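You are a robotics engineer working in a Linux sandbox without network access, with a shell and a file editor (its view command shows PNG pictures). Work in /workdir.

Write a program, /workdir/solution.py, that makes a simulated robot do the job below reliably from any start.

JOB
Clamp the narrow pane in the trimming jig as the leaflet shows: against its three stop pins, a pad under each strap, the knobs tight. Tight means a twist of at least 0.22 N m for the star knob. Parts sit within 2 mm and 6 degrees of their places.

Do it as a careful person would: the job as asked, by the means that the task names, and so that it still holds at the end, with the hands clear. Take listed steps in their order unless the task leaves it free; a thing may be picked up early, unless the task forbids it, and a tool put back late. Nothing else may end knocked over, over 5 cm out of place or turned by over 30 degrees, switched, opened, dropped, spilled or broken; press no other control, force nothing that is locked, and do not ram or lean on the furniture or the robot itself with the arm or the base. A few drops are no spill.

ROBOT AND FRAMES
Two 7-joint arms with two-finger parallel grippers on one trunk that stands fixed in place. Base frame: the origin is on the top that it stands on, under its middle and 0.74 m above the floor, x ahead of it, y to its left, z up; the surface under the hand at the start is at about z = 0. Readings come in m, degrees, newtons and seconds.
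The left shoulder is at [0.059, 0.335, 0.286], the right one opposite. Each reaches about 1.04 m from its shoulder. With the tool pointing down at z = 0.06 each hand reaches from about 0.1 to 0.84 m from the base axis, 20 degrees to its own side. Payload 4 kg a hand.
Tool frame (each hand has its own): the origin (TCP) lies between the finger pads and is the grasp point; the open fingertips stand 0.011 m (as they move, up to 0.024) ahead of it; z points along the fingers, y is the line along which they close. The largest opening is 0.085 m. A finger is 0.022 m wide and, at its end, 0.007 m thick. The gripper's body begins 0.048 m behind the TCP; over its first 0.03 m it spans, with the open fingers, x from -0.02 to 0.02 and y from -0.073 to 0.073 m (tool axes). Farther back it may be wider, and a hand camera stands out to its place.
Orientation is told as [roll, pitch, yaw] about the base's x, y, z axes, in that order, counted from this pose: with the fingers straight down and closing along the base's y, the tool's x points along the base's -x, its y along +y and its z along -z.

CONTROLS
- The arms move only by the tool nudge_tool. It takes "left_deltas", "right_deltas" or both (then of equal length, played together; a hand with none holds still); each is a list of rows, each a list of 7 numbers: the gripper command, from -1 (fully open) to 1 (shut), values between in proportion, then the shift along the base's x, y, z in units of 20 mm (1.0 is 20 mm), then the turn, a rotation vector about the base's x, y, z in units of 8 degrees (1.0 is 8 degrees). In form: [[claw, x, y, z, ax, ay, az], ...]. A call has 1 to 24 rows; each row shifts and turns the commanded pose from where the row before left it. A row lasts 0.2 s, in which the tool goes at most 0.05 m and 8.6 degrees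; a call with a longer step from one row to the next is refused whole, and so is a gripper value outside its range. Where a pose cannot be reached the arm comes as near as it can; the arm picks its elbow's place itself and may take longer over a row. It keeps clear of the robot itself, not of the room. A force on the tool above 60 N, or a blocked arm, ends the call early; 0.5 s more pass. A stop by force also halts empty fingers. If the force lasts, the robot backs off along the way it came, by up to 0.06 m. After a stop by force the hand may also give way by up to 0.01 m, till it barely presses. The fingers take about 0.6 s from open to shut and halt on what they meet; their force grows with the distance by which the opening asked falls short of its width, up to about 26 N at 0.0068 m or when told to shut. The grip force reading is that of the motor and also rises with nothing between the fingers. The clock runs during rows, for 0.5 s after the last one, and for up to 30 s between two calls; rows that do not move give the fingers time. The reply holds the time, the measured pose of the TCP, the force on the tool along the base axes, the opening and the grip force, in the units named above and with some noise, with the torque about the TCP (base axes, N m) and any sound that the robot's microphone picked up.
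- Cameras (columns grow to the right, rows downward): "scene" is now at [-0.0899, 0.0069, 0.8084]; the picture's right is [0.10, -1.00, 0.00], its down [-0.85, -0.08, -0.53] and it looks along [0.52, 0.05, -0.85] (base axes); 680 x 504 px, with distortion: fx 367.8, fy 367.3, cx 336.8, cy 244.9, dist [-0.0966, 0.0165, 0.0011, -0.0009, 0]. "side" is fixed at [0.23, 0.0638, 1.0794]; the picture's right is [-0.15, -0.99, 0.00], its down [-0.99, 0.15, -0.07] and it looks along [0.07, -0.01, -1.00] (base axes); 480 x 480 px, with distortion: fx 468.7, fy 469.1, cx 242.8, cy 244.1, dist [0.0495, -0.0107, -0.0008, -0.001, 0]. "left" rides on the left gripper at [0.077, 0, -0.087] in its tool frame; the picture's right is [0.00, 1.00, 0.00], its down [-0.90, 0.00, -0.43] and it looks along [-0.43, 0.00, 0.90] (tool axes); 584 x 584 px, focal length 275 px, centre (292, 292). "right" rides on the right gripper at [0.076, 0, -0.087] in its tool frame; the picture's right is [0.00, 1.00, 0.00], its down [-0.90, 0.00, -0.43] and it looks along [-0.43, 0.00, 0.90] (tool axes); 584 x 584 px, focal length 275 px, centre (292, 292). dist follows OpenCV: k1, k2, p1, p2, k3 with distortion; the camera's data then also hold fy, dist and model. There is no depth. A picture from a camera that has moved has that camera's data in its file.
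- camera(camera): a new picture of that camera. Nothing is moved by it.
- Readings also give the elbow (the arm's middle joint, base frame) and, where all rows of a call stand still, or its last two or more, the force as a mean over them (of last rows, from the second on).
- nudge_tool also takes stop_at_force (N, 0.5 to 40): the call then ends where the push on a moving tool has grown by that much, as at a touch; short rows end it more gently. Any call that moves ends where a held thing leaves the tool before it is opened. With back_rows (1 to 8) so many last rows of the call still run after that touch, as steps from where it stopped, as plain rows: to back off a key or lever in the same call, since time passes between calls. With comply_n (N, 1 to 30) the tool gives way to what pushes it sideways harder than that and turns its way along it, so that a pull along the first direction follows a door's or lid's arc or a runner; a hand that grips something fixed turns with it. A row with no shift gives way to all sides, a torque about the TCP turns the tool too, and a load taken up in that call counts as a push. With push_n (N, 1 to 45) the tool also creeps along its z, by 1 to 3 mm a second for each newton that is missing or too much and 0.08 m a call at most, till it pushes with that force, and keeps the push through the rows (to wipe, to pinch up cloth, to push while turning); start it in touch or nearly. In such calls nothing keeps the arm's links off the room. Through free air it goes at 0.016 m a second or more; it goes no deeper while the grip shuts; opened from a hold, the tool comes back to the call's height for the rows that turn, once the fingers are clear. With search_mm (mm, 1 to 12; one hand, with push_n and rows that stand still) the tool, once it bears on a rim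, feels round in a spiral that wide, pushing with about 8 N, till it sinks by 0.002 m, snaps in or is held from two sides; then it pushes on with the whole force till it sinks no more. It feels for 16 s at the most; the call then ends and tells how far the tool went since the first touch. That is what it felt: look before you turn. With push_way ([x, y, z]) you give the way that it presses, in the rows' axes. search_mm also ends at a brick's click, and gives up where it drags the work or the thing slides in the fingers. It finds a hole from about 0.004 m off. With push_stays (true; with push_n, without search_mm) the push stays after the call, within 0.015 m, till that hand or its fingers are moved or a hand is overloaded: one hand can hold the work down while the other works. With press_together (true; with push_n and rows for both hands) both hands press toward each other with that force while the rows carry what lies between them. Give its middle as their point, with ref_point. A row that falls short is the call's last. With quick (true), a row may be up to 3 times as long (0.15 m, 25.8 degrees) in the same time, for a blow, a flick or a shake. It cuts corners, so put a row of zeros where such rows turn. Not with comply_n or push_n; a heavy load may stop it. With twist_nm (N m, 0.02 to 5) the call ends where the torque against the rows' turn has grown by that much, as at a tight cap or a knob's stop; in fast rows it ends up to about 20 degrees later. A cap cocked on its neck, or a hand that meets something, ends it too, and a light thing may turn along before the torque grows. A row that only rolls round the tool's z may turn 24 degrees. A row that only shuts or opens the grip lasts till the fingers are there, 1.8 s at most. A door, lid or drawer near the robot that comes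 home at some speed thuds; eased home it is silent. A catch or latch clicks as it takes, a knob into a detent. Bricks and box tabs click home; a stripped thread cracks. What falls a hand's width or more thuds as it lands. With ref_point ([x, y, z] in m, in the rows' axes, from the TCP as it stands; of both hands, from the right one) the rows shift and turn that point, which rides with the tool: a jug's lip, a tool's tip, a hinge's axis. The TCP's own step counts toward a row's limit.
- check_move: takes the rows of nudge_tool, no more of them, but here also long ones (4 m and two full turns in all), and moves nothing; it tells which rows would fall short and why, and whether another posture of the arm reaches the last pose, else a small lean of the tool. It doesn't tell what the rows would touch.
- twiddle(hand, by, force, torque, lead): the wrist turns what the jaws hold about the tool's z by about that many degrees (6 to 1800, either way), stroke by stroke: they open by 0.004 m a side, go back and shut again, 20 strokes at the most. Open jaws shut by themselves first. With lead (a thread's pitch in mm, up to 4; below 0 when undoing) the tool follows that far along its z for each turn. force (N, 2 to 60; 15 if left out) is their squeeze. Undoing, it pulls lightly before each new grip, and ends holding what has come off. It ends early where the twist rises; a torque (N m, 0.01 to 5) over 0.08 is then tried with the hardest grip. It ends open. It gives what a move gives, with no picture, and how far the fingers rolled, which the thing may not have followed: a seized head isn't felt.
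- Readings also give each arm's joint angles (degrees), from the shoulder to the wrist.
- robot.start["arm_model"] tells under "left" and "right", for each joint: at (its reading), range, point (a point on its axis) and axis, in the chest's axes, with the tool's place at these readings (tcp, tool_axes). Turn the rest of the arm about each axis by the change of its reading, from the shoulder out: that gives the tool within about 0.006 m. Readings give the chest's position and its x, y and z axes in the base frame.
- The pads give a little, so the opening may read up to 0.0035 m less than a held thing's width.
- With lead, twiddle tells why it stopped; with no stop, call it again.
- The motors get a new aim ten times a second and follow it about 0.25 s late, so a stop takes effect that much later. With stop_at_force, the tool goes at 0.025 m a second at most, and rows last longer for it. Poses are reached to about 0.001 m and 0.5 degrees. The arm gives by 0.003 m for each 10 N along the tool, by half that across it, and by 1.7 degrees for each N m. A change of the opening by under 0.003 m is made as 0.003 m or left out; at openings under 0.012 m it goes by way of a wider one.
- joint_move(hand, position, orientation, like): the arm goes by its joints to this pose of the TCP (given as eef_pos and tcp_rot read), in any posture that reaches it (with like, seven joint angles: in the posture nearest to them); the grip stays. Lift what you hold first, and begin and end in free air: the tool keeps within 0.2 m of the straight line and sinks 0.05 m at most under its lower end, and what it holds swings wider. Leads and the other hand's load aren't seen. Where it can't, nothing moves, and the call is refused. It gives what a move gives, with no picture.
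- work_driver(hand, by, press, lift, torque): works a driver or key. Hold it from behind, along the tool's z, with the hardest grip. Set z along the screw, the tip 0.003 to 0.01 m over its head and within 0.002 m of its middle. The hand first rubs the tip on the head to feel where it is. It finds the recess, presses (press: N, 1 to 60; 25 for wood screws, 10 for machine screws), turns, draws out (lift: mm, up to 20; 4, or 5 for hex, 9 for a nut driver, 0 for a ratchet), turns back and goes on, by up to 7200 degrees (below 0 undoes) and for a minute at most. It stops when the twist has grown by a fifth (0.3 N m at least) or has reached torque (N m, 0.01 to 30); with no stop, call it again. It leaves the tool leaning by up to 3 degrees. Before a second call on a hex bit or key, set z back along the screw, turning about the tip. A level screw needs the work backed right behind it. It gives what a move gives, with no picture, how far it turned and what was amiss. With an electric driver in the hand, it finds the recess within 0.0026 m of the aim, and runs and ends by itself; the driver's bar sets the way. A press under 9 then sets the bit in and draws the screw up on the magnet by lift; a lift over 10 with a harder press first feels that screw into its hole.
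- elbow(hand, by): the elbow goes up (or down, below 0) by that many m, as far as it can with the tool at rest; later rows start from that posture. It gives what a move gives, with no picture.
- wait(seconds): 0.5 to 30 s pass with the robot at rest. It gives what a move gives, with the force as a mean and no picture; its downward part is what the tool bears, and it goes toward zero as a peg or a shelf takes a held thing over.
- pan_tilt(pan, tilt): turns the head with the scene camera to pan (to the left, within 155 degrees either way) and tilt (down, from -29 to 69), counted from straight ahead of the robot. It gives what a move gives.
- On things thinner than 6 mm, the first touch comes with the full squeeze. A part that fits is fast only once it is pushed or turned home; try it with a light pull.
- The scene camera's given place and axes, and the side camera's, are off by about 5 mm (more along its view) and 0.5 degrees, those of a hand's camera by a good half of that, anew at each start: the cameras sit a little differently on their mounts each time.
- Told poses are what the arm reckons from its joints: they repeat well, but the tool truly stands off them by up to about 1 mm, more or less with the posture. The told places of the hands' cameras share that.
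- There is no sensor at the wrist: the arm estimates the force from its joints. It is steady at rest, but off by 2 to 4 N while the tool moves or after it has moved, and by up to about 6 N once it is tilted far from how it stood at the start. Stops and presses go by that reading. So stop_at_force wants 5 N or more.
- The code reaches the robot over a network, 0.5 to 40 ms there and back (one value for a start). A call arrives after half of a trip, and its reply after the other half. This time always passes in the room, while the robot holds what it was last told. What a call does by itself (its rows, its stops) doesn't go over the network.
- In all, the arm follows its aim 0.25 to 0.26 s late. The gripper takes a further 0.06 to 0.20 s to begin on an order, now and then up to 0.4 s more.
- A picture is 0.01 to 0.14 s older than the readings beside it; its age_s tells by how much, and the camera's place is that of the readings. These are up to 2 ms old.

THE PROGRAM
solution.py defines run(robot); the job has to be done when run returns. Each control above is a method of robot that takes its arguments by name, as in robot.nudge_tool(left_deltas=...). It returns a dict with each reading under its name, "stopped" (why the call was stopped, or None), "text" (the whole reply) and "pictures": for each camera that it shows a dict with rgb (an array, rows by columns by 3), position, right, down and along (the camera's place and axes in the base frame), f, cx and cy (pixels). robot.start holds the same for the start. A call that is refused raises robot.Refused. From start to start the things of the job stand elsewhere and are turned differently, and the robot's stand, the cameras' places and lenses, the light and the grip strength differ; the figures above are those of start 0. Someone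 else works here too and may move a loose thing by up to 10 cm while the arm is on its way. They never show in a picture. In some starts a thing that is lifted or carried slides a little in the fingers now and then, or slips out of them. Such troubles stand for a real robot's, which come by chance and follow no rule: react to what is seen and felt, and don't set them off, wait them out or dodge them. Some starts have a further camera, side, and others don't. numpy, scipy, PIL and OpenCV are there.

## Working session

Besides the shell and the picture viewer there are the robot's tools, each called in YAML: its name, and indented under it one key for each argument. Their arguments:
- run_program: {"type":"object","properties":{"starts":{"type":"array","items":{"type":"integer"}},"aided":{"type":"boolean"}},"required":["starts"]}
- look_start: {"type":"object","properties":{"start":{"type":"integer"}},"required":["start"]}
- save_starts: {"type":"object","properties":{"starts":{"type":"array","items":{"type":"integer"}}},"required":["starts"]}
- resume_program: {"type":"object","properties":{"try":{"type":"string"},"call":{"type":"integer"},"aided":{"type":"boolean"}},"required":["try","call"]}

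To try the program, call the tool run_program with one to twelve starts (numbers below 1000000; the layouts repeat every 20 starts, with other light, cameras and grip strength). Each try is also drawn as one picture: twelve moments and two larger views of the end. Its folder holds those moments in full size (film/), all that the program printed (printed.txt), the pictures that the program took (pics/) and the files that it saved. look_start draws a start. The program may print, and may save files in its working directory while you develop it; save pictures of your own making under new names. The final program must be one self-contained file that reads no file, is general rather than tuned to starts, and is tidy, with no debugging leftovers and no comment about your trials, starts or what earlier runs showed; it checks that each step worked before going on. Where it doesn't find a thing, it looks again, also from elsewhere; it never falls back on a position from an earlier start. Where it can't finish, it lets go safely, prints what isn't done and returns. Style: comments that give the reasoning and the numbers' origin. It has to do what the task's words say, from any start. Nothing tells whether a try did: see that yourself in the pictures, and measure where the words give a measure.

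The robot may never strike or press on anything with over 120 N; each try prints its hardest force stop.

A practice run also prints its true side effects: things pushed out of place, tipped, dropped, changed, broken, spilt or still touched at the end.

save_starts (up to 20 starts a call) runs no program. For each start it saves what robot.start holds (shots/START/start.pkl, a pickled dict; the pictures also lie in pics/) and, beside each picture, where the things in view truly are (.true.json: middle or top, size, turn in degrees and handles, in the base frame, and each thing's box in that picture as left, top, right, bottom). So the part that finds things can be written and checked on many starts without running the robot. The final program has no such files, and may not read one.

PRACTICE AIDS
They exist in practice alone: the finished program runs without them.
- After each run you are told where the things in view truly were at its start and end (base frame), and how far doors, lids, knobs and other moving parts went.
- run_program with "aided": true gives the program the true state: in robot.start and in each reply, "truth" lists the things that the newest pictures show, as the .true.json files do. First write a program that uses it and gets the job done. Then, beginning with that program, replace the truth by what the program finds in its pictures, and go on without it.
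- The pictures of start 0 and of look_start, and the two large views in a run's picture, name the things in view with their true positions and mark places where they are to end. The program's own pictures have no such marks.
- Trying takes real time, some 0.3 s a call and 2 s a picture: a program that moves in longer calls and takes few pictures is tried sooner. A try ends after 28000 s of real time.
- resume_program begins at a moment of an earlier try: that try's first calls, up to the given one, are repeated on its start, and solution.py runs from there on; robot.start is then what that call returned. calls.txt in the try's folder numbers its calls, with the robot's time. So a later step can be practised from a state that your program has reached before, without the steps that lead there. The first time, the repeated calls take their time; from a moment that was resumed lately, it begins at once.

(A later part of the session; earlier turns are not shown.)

View /workdir/pics/m.png

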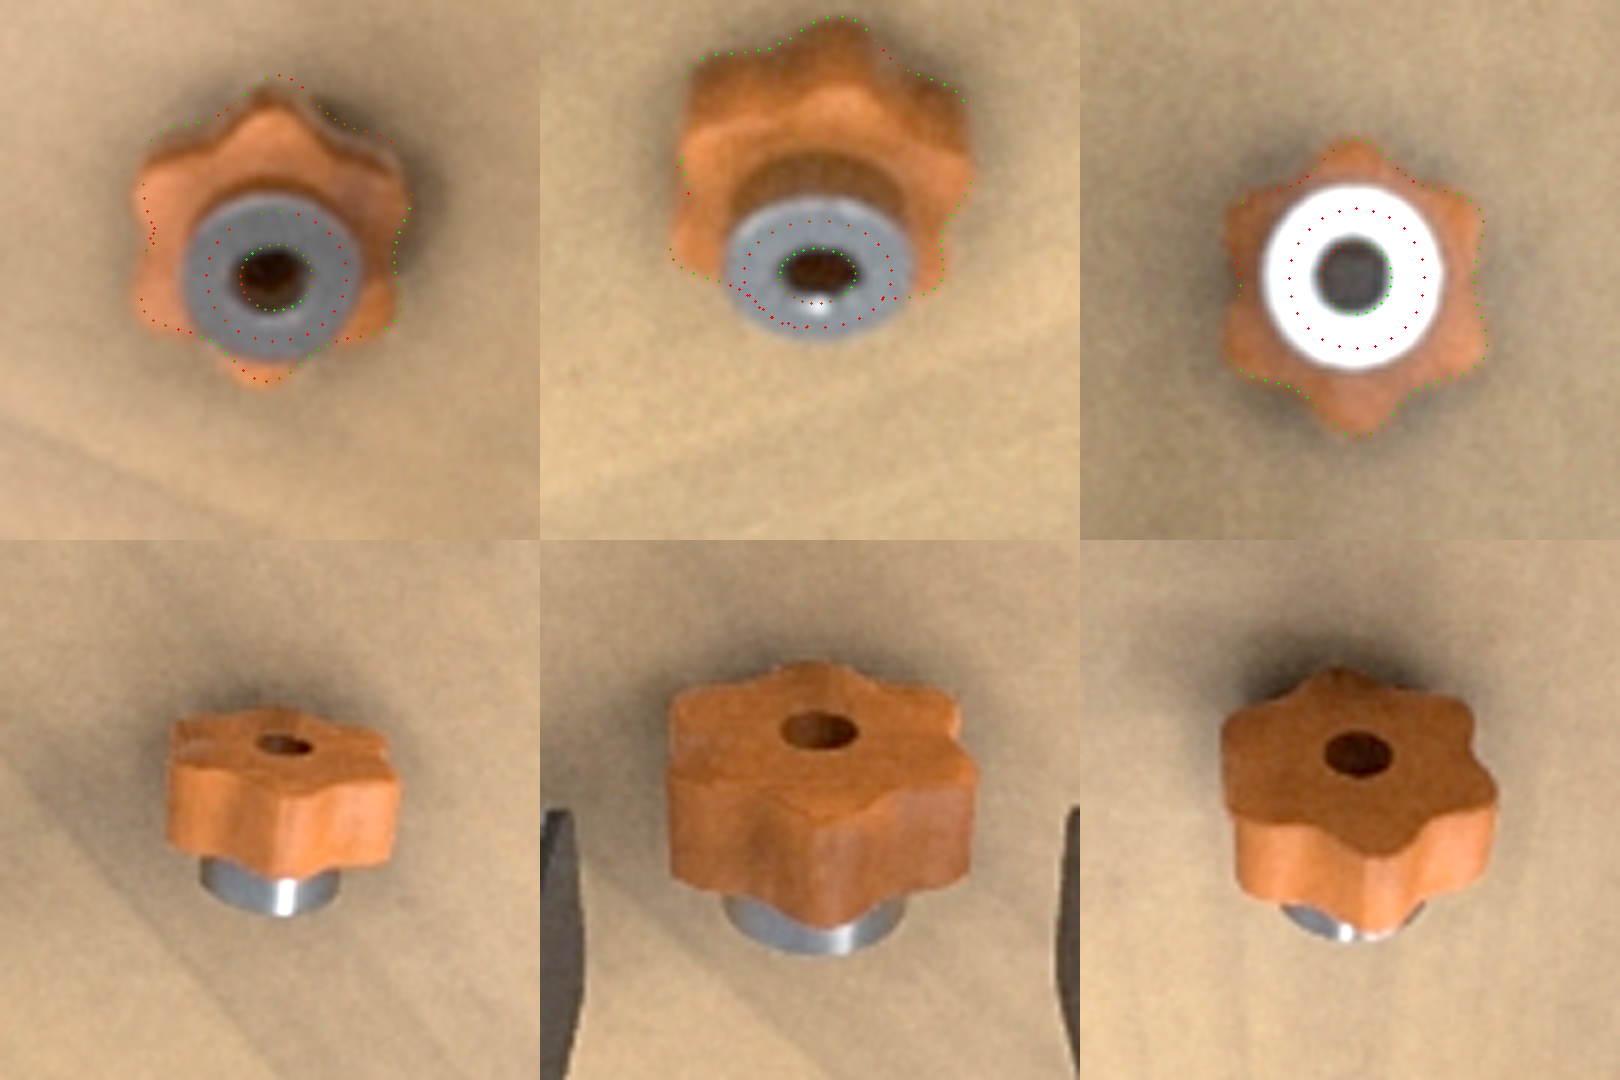

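```bash
cd /workdir && ls && wc -l dev/p*.py && cat build.sh && cat dev/p1_geom.py dev/p2_models.py
```

```text
all.txt
build.sh
dev
dev_010
pics
runs
shots
show.py
solution.py
start0
   216 dev/p1_geom.py
   255 dev/p2_models.py
   430 dev/p3_view.py
    74 dev/p4_arm.py
   127 dev/p5_hand.py
   366 dev/p6_world.py
   209 dev/p7_plan.py
   443 dev/p8_job.py
    32 dev/p9_dev.py
  2152 total
cd /workdir
if [ "$1" = final ]; then cat dev/p[1-8]_*.py | grep -v '# dev$' > solution.py
elif [ "$1" = stress ]; then cat dev/p[1-9]_*.py dev/stress.py > solution.py
else cat dev/p[1-9]_*.py > solution.py; fi
python3 -c "import ast;ast.parse(open('solution.py').read())"
import collections
import functools
import itertools
import re

import cv2
import numpy as np
from scipy.spatial import ConvexHull
from scipy.spatial.transform import Rotation

# ----------------------------------------------------------------------------
# Poses.  Lengths are mm and angles degrees everywhere; a pose is a 4x4 matrix.
# ----------------------------------------------------------------------------
EX, EY, EZ = np.eye(3)


def unit(v):
    v = np.asarray(v, float)
    return v / np.maximum(np.linalg.norm(v, axis=-1, keepdims=True), 1e-12)


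def wrap(angle, period=360.0):
    return (angle + period / 2) % period - period / 2


def pose(place=(0, 0, 0), turn=(0, 0, 0)):
    """The pose at a place, turned by a rotation vector."""
    T = np.eye(4)
    T[:3, :3] = cv2.Rodrigues(np.radians(np.array(turn, float)))[0]
    T[:3, 3] = place
    return T


def flat(x, y, z=0.0, yaw=0.0):
    return pose((x, y, z), (0, 0, yaw))


def raised(T, dz):
    return flat(0, 0, dz) @ T


def inv(T):
    out = np.eye(4)
    out[:3, :3] = T[:3, :3].T
    out[:3, 3] = -T[:3, :3].T @ T[:3, 3]
    return out


def apply(T, points):
    return np.asarray(points, float) @ T[:3, :3].T + T[:3, 3]


def turn_of(R):
    return np.degrees(Rotation.from_matrix(R[:3, :3]).as_rotvec())


def axis_turns(angles, axis):
    """Rotation matrices about "z" or "y"."""
    c, s = np.cos(np.radians(angles)), np.sin(np.radians(angles))
    i, j = (0, 1) if axis == "z" else (2, 0)
    R = np.tile(np.eye(3), (len(angles), 1, 1))
    R[:, i, i], R[:, j, j], R[:, j, i], R[:, i, j] = c, c, s, -s
    return R


def heading(v):
    return np.degrees(np.arctan2(v[1], v[0]))


def angle_between(a, b):
    return np.degrees(np.arccos(np.clip(unit(a) @ unit(b), -1, 1)))


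def lean_of(tool):
    """How far a tool is from pointing straight down."""
    return angle_between(tool[:3, 2], -EZ)


def norm(v):
    return float(np.linalg.norm(v))


# ----------------------------------------------------------------------------
# Shapes: convex solids (for hiding and for clearance) and the edges they show.
# ----------------------------------------------------------------------------
def corners(xs, ys, zs):
    return np.array(list(itertools.product(xs, ys, zs)), float)


def ring(radius, z, centre=(0, 0), count=24):
    a = np.arange(count) * 2 * np.pi / count
    return np.c_[centre[0] + radius * np.cos(a), centre[1] + radius * np.sin(a), np.full(count, float(z))]


class Solid:
    """A convex body: its corners, the planes that bound it, and a wire of points on its skin."""

    def __init__(self, points, spacing=4.0):
        self.points = np.asarray(points, float)
        hull = ConvexHull(self.points)
        self.planes = hull.equations[np.unique(hull.equations.round(3) + 0.0, axis=0, return_index=True)[1]]
        pairs = {tuple(sorted(pair)) for face in hull.simplices for pair in itertools.combinations(face, 2)}
        wire = np.vstack([np.linspace(a, b, int(norm(b - a) / spacing) + 2) for a, b in self.points[list(pairs)]])
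        self.wire = np.vstack([self.points, wire[np.unique((wire / spacing).round(), axis=0, return_index=True)[1]]])
        self.low, self.high = self.points.min(0), self.points.max(0)

    def moved(self, T):
        out = object.__new__(Solid)
        out.points, out.wire = apply(T, self.points), apply(T, self.wire)
        out.low, out.high = out.points.min(0), out.points.max(0)
        normals = self.planes[:, :3] @ T[:3, :3].T
        out.planes = np.c_[normals, self.planes[:, 3] - normals @ T[:3, 3]]
        return out

    def gap(self, points):
        """How far points are outside (a lower bound; below 0 inside)."""
        return (points @ self.planes[:, :3].T + self.planes[:, 3]).max(-1)

    def hides(self, points, eye, grow=0.0):
        """Which sight lines from the points to the eye pass through the body."""
        start = points @ self.planes[:, :3].T + self.planes[:, 3] - grow
        slope = self.planes[:, :3] @ eye + self.planes[:, 3] - grow - start
        cross = -start / np.where(np.abs(slope) < 1e-9, 1e-9, slope)
        enter = np.where(slope < -1e-9, cross, 0).max(1, initial=0)
        leave = np.where(slope >= -1e-9, cross, 1).min(1, initial=1)
        return enter < leave


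def clearance(solids, others, enough):
    """The least gap between two sets of solids, counted up to enough."""
    least = enough
    for a, b in itertools.product(solids, others):
        if max((a.low - b.high).max(), (b.low - a.high).max()) < least:
            least = min(least, a.gap(b.wire).min(), b.gap(a.wire).min())
    return least


def rod(a, b, radius):
    """An eight-sided prism round the capsule from a to b."""
    way = unit(np.subtract(b, a))
    side = unit(np.cross(way, EX if abs(way[0]) < 0.9 else EY))
    rim = ring(radius * 1.05, 0, count=8) @ np.array([side, np.cross(way, side), way])
    return Solid(np.vstack([a + rim - 0.4 * radius * way, b + rim + 0.4 * radius * way,
                            a - radius * way, b + radius * way]), 25.0)


class Shape:
    """Solids and sample points on edges.  An edge has a way (its tangent) and the
    normals of its two faces; the outline of a cylinder is kept as axis and radius."""

    def __init__(self, spacing=2.0):
        self.spacing = spacing
        self.solids = []
        self.rows = np.zeros((0, 15))
        self.likeness = lambda view, T: 1.0  # a further test of a pose, where edges alone mislead

    def add(self, points, ways, face_a, face_b, weight, radius=0.0, outline=False):
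        rows = np.zeros((len(points), 15))
        rows[:, 0:3], rows[:, 3:6], rows[:, 6:9], rows[:, 9:12] = points, unit(ways), face_a, face_b
        rows[:, 12:] = weight, radius, outline
        self.rows = np.vstack([self.rows, rows])

    def _along(self, a, b):
        a, b = np.asarray(a, float), np.asarray(b, float)
        count = max(1, int(norm(b - a) / self.spacing + 0.27))
        return a + np.outer((np.arange(count) + 1.0) / (count + 1), b - a), b - a

    def line(self, a, b, face_a=EZ, face_b=EZ, weight=1.0):
        self.add(*self._along(a, b), face_a, face_b, weight)

    def loop(self, points, side=None, weight=1.0, face=EZ):
        """A level, anticlockwise polygon; side +1 if its walls face out, -1 if in."""
        for a, b in zip(points, np.roll(points, -1, 0)):
            self.line(a, b, face, face if side is None else side * unit(np.cross(b - a, EZ)), weight)

    def circle(self, radius, z, centre=(0, 0), face=EZ, wall=False, weight=1.0, count=24, outline=False):
        out = ring(1, 0, count=count)
        self.add(ring(radius, z, centre, count), np.cross(EZ, out), face, out if wall else face, weight, 0, outline)

    def flank(self, radius, z0, z1, centre=(0, 0), weight=1.0):
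        for side in (-1, 1):
            self.add(*self._along((*centre, z0), (*centre, z1)), EZ, EZ, weight, side * radius)

    def body(self, points, weight=1.0, foot=0.3):
        """A polyhedron with its sharp edges.  Those at its foot count less, since the
        shadow that gathers there blurs them."""
        solid = Solid(points, 2 * self.spacing)
        self.solids.append(solid)
        on = np.abs(solid.points @ solid.planes[:, :3].T + solid.planes[:, 3]) < 0.02
        low = solid.points[:, 2] < solid.points[:, 2].min() + 0.02
        for i, j in itertools.combinations(range(len(on)), 2):
            faces = solid.planes[on[i] & on[j], :3]
            if len(faces) == 2 and faces[0] @ faces[1] < 0.9:
                self.line(solid.points[i], solid.points[j], *faces, weight * (foot if low[i] and low[j] else 1))

    def fill(self, *points):
        self.solids.append(Solid(np.vstack(points)))

    def placed(self, T):
        return [solid.moved(T) for solid in self.solids]

    def edges(self, eye):
        """Edge points and ways as seen from an eye (shape's frame), and which face it."""
        points, ways, radius = self.rows[:, :3], self.rows[:, 3:6], self.rows[:, 13:14]
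        sight = eye - points
        across = sight - ways * (sight * ways).sum(1, keepdims=True)
        cos = np.minimum(np.abs(radius) / np.maximum(np.linalg.norm(across, axis=1, keepdims=True), 1e-6), 1)
        across = unit(across)
        points = points + np.abs(radius) * cos * across + radius * np.sqrt(1 - cos ** 2) * np.cross(ways, across)
        a, b = ((unit(sight) * self.rows[:, k:k + 3]).sum(1) > 0.02 for k in (6, 9))
        return points, ways, np.where(self.rows[:, 14] > 0, a ^ b, a | b) | (radius[:, 0] != 0)


def rectangle(x0, x1, y0, y1, z):
    return np.array([(x0, y0, z), (x1, y0, z), (x1, y1, z), (x0, y1, z)], float)


# ----------------------------------------------------------------------------
# The kit.  Sizes are those of the jig and its parts, measured on the real things;
# the places are those of the leaflet's view from above.  The jig's frame has its
# origin on the plate under the middle of the clamped pane, x towards the studs.
# ----------------------------------------------------------------------------
PLATE = 20.0                                        # height of the plate over the bench
HOLES = [(0.0, 84.3), (-36.3, 50.0), (-36.3, -50.0)]  # pane's half size + pin's radius + 0.3
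STUDS = [(44.0, 45.0), (44.0, -45.0)]
STUD_TOP = 47.0
SHANK = 14.0                                        # length of a pin's shank
GLASS = 7.5                                         # the glass's top over the pane's underside
HEEL = GLASS + 12.0                                 # pad's top, level with the heel blocks' seats
STRAP_TOP = HEEL + 12.0
THREAD = STUD_TOP - 6.0                             # a knob drops this far before its thread takes
PITCH = 1.25                                        # M8


def jig_shape():
    shape = Shape(4.0)
    shape.body(corners((-75, 95), (-125, 125), (-PLATE, 0)), foot=0.05)
    shape.loop(rectangle(-69.9, -58.1, -34.9, 34.9, 0))  # name plate
    shape.fill(corners((-69.9, -58.1), (-34.9, 34.9), (-1, 0)))
    for hole in HOLES:
        shape.circle(5.0, 0, hole, count=16)
        shape.circle(8.4, 0, hole)                       # bush
    for bolt in itertools.product((-61, 81), (-111, 111)):
        shape.fill(ring(9.5, 0, bolt, 8), ring(9.5, 7, bolt, 8))
    shape.spacing = 2.5
    for stud in STUDS:
        y = stud[1]
        shape.fill(ring(3.8, 0, stud, 12), ring(3.8, STUD_TOP, stud, 12))
        shape.flank(3.7, 0, STUD_TOP, stud)
        shape.fill(corners((66, 88), (y - 17, y + 17), (0, HEEL)))
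        for x, out in ((66.1, -EX), (88, EX)):
            shape.line((x, y - 12, HEEL), (x, y + 12, HEEL), out, EZ, 0.5)
            shape.line((x, y - 17, 0), (x, y + 17, 0), out, out, 0.5)
        for side in (-1, 1):                             # cheeks of the heel block
            wall = y + side * 16.9
            shape.fill(corners((66, 88), (wall, wall - side * 4), (0, 26)))
            shape.line((66, wall, 26), (88, wall, 26), side * EY, EZ)
            shape.line((66, wall, 0), (88, wall, 0), side * EY, side * EY, 0.5)
            for x, out in ((66.1, -EX), (88, EX)):
                shape.line((x, wall, 0), (x, wall, 26), out, side * EY)
    return shape


def pin_shape():
    """Origin at the shank's end.  The bare shank mirrors the bench, so it counts less."""
    shape = Shape(1.4)
    shape.fill(ring(9, SHANK, count=16), ring(9, 33, count=16), ring(8, 34, count=16))
    shape.fill(ring(4.7, 0, count=8), ring(4.7, SHANK, count=8))
    shape.flank(8.8, SHANK, 33)
    shape.circle(8.8, 33.1, wall=True, count=36, outline=True)
    shape.circle(8.8, SHANK + 0.4, face=-EZ, wall=True, count=36)
    shape.flank(4.7, 1, SHANK, weight=0.5)
    shape.circle(4.5, 0.5, face=-EZ, wall=True, weight=0.2)
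    shape.likeness = pin_likeness
    return shape


def pin_likeness(view, T):
    """The edges of a pin's head fit either way round.  Its top, though, is plain red, while
    its steel shank glints: its brightness varies by some 0.6 (as a logarithm) across it,
    that of bare ground by 0.1."""
    red = PIN.tint(*view.tints[:3])
    sight = unit(view.eye - apply(T, (0, 0, 24)))
    if T[:3, 2] @ sight > 0.45:
        points = apply(T, np.vstack([ring(radius, 34, count=8) for radius in (2, 5)]))
        share = ((view.sample(red, points, True) | ~view.sees(points)).mean() - 0.55) / 0.3
    else:
        across = np.outer(np.linspace(-4.5, 4.5, 13), unit(np.cross(T[:3, 2], sight)))
        points = apply(T, np.outer((2, 4, 6, 8), EZ))[:, None] + across
        glint = np.ptp(np.log(view.colours(view.project(points))[..., 2] + DARK), axis=1)
        share = (np.median(glint * ~view.sample(red, points, False).all(1)) - 0.1) / 0.2
    return 0.6 + 0.4 * np.clip(share, 0, 1)


def pane_shape():
    shape = Shape(3.0)
    shape.body(corners((-27, 27), (-75, 75), (0, 10.2)))
    shape.loop(rectangle(-21, 21, -69, 69, 10.2), weight=0.7)
    return shape


def pad_shape():
    shape = Shape(1.5)
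    shape.body(corners((-13.95, 13.95), (-19.95, 19.95), (0.1, 11.8)))
    return shape


def strap_shape():
    """Origin under the hole, x towards the heel; the nose tapers from above."""
    shape = Shape(2.0)
    profile = [(-52.9, 0), (39.9, 0), (39.9, 11.9), (-30.0, 11.9), (-52.9, 4.5)]
    shape.body([(x, y, z) for x, z in profile for y in (-10.95, 10.95)])
    shape.circle(4.6, 11.9, count=32)
    shape.circle(4.6, 0, face=-EZ, count=32)
    return shape


def knob_shape():
    """Origin under the hub, a lobe along x."""
    shape = Shape(2.0)
    a = np.arange(72) * np.pi / 36
    radius = 15.9 + 1.65 * np.cos(6 * a) + 0.15 * np.cos(12 * a)
    star = np.c_[radius * np.cos(a), radius * np.sin(a), 0 * a]
    ways = np.roll(star, -1, 0) - np.roll(star, 1, 0)
    for z, face in ((21.2, EZ), (9.2, -EZ)):
        shape.add(star + z * EZ, ways, face, unit(np.cross(ways, EZ)), 1.0, outline=True)
    shape.circle(4.1, 22.0, count=32)
    shape.circle(4.1, 0.0, face=-EZ)
    shape.circle(8.0, 0.0, face=-EZ, wall=True, weight=0.5)
    for k in range(3):
        bar = [(x * k_, y * m, z) for x, y in ((17.3, 1.5), (12.2, 7)) for k_ in (-1, 1) for m in (-1, 1) for z in (9.2, 21.2)]
        shape.fill(apply(flat(0, 0, 0, 60 * k), bar))
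    shape.fill(ring(8, 0, count=12), ring(8, 9, count=12))
    return shape


def block_shape():
    shape = Shape(4.0)
    shape.body(corners((-22, 22), (-75, 75), (0, 20)))
    for y in BLOCK_HOLES:
        shape.circle(5.0, 20, (0, y), count=12)
    return shape


def leaflet_shape():
    """An A3 sheet on an easel, leaning back by 30 degrees; origin at the middle of its foot."""
    shape = Shape(12.0)
    shape.solids.append(Solid([(x, y, z) for x, z in ((0, 0), (193, 0), (160, 265), (153, 265))
                               for y in (-212, 212)], 12.0))
    sheet = np.array([(0, -212, 1), (0, 212, 1), (153, 212, 265), (153, -212, 265)], float)
    for a, b in zip(sheet, np.roll(sheet, 1, 0)):
        shape.line(a, b, unit((-265, 0, 153)), unit((-265, 0, 153)))
    return shape


BLOCK_HOLES = (-50.0, 0.0, 50.0)
JIG, LEAFLET = jig_shape(), leaflet_shape()
PLATE_TOP = Solid(corners((-73, 93), (-123, 123), (-0.1, 0)))


class Rest:
    """A way in which a part can lie.  T takes the part to a frame on the ground under
    its coloured bulk, whose half sizes are half; period is its symmetry about the vertical."""

    def __init__(self, name, turn, middle, half, period):
        self.name, self.half, self.period = name, np.array(half[:2], float), period
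        self.height = half[2]
        self.T = flat(0, 0, self.height) @ pose(turn=turn) @ pose(-np.array(middle, float))


# A way to hold a part: a point of it and an axis along which the jaws close there, its width,
# how far the fingertips reach down past the point, and a cost for the less sure ways.
Grip = collections.namedtuple("Grip", "point axis width bite cost")


class Kind:
    """A kind of part.  tint(a, b, light) picks its pixels from their red-green ratio,
    green-blue ratio and brightness, each as a logarithm relative to the bench's wood,
    which takes out the light and the camera's cast; grey parts can't be told from the
    jig that way.  Where one grip can't turn a part upright, it is put down in an attitude
    (a rotation vector) from which it is toppling upright, or in which it stays halfway."""

    def __init__(self, name, shape, tint, rests, grips=(), toppling=(), halfway=(), grey=False):
        self.name, self.shape, self.tint, self.rests = name, shape, tint, rests
        self.grips, self.toppling, self.halfway, self.grey = grips, toppling, halfway, grey


SPOKES = ring(1, 0, count=12)
PIN = Kind(
    "stop pin", pin_shape(), lambda a, b, light: a > 0.52,
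    [Rest("upright", (0, 0, 0), (0, 0, 24), (9, 9, 24), 0),
     Rest("on its side", (0, 90, 0), (0, 0, 24), (10, 9, 9), 360),
     Rest("upside down", (180, 0, 0), (0, 0, 24), (9, 9, 10), 0)],
    # The higher grip keeps a leaning finger's corner off the plate.
    [Grip((0, 0, z), axis, 18, 7.5, cost) for z, cost in ((24, 0), (28, 1)) for axis in SPOKES[:6]]
    # By its ends, it can be taken from beside a wall.
    + [Grip((0, y, 17), EZ, 34, 7.5, 3) for y in (-5, 5)],
    halfway=90 * SPOKES)
PANE = Kind(
    "pane", pane_shape(), lambda a, b, light: (a + b < -0.25) | (light < -0.7),
    [Rest("upright", (0, 0, 0), (0, 0, 7), (27, 75, 7), 180)],
    [Grip((0, y, 6), EX, 54, 4, abs(y) / 10) for y in (0, -22, 22, -45, 45)], grey=True)
PAD = Kind(
    "pad", pad_shape(), lambda a, b, light: (light > 0.15) & (a + b > -0.36) & (a + b < -0.1),
    [Rest("upright", (0, 0, 0), (0, 0, 11), (14, 20, 11), 180),
     Rest("on its side", (0, 90, 0), (-13, 0, 6), (6, 20, 27), 180),
     Rest("on end", (90, 0, 0), (0, 19, 6), (14, 6, 39), 180)],
    # Shallow, so that the fingertips stay over the pane's frame; off the middle, they miss the pins.
    [Grip((0, y, 6), EX, 28, 1.5, abs(y) / 30) for y in (0, -9, 9)] + [Grip((0, 0, 6), EY, 40, 1.5, 2)],
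    toppling=45 * SPOKES[::3])
STRAP = Kind(
    "strap", strap_shape(), lambda a, b, light: (a + b < -0.27) & (light < 0.45),
    [Rest("upright", (0, 0, 0), (-6.5, 0, 10), (46.5, 11, 10), 360),
     Rest("upside down", (180, 0, 0), (-6.5, 0, 2), (46.5, 11, 10), 360),
     Rest("on its side", (90, 0, 0), (-6.5, 9, 6), (46.5, 6, 20), 360),
     Rest("on its side", (-90, 0, 0), (-6.5, -9, 6), (46.5, 6, 20), 360)],
    [Grip((x, 0, 6), EY, 22, 4, abs(x + 3) / 10) for x in (-3, -22, 22)] + [Grip((-3, 0, 6), EZ, 12, -1, 0)],
    # It topples upright from a roll under 61 degrees, and from a pitch under 82.
    toppling=[(50, 0, 0), (-50, 0, 0), (0, 70, 0), (0, -70, 0)], grey=True)
KNOB = Kind(
    "star knob", knob_shape(), lambda a, b, light: (a > 0.16) & (a < 0.56) & (b > 0.12),
    [Rest("upright", (0, 0, 0), (0, 0, 18), (14, 14, 18), 60),
     Rest("upside down", (180, 0, 0), (0, 0, 14), (14, 14, 8), 60),
     Rest("leaning", (0, 45, 0), (0, 0, 16), (14, 14, 17), 360),
     Rest("leaning", (45, 0, 0), (0, 0, 16), (14, 14, 17), 360),
     Rest("on its side", (0, 90, 0), (0, 0, 15), (6, 15, 17.2), 360),
     Rest("on its side", (90, 0, 0), (0, 0, 15), (15, 6, 17.2), 360)],
    # Every other axis runs between the lobes, where each finger bears on two of them.
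    [Grip((0, 0, 15.5), SPOKES[k], 34.4, 7, 1 - k % 2) for k in range(6)],
    halfway=90 * SPOKES)
BLOCK = Kind(
    "pin block", block_shape(), lambda a, b, light: (light > 0.17) & (a + b < -0.3),
    [Rest("upright", (0, 0, 0), (0, 0, 19), (22, 75, 19), 180)], grey=True)
KINDS = (BLOCK, PANE, PIN, KNOB, PAD, STRAP)


# ----------------------------------------------------------------------------
# The robot's own body, from its description and from pictures of it.
# ----------------------------------------------------------------------------
OPEN = 85.0


def tip_reach(opening):
    """How far the fingertips stand ahead of the TCP: they swing on 57 mm links."""
    return np.sqrt(57.15 ** 2 - (opening / 2 - 5.1) ** 2) - 32.6


@functools.lru_cache(None)
def finger_solids(opening):
    tip, y = tip_reach(opening), opening / 2
    links = [(11.0, [(y, tip), (y + 7, tip), (y, tip - 38), (y + 7, tip - 38)]),
             (7.5, [(y + 7, tip - 3), (y + 11.5, tip - 9), (y + 15, tip - 40), (y + 7, tip - 40)]),
             (19.5, [(y + 1, tip - 39), (y + 14, tip - 39), (y + 14, tip - 48), (6, -85), (22, -85)]),
             (14.0, [(y + 13, tip - 39), (y + 31, tip - 43), (y + 32, tip - 54), (66, -90), (30, -90)])]
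    return [Solid([(k * x, side * y, z) for y, z in outline for k in (-1, 1)])
            for x, outline in links for side in (-1, 1)]


PALM = Solid(np.vstack([corners((-20, 20), (-30, 30), (-48,)), ring(38, -75, count=12), ring(38, -85, count=12)]), 6.0)
WRIST = [Solid(np.vstack([ring(40, -85, count=12), ring(48, -160, count=12), ring(48, -310, count=12)]), 15.0),
         Solid(corners((35, 96), (-22, 22), (-114, -80)), 10.0),    # hand camera
         Solid(corners((-56, -30), (-24, 24), (-116, -75)), 10.0),  # box opposite it
         Solid(corners((35, 76), (-49, 49), (-168, -124)), 12.0)]   # the wrist's sensor head
TRUNK = [Solid(np.vstack([ring(62, 0, count=12), ring(62, 95, count=12)]), 15.0),
         Solid(corners((-110, 100), (-27, 27), (70, 122)), 15.0),
         rod(np.array([-10.0, 0, 110]), np.array([-150.0, 0, 520]), 30)]


def hand_solids(opening):
    return finger_solids(int(round(opening))) + [PALM] + WRIST
```

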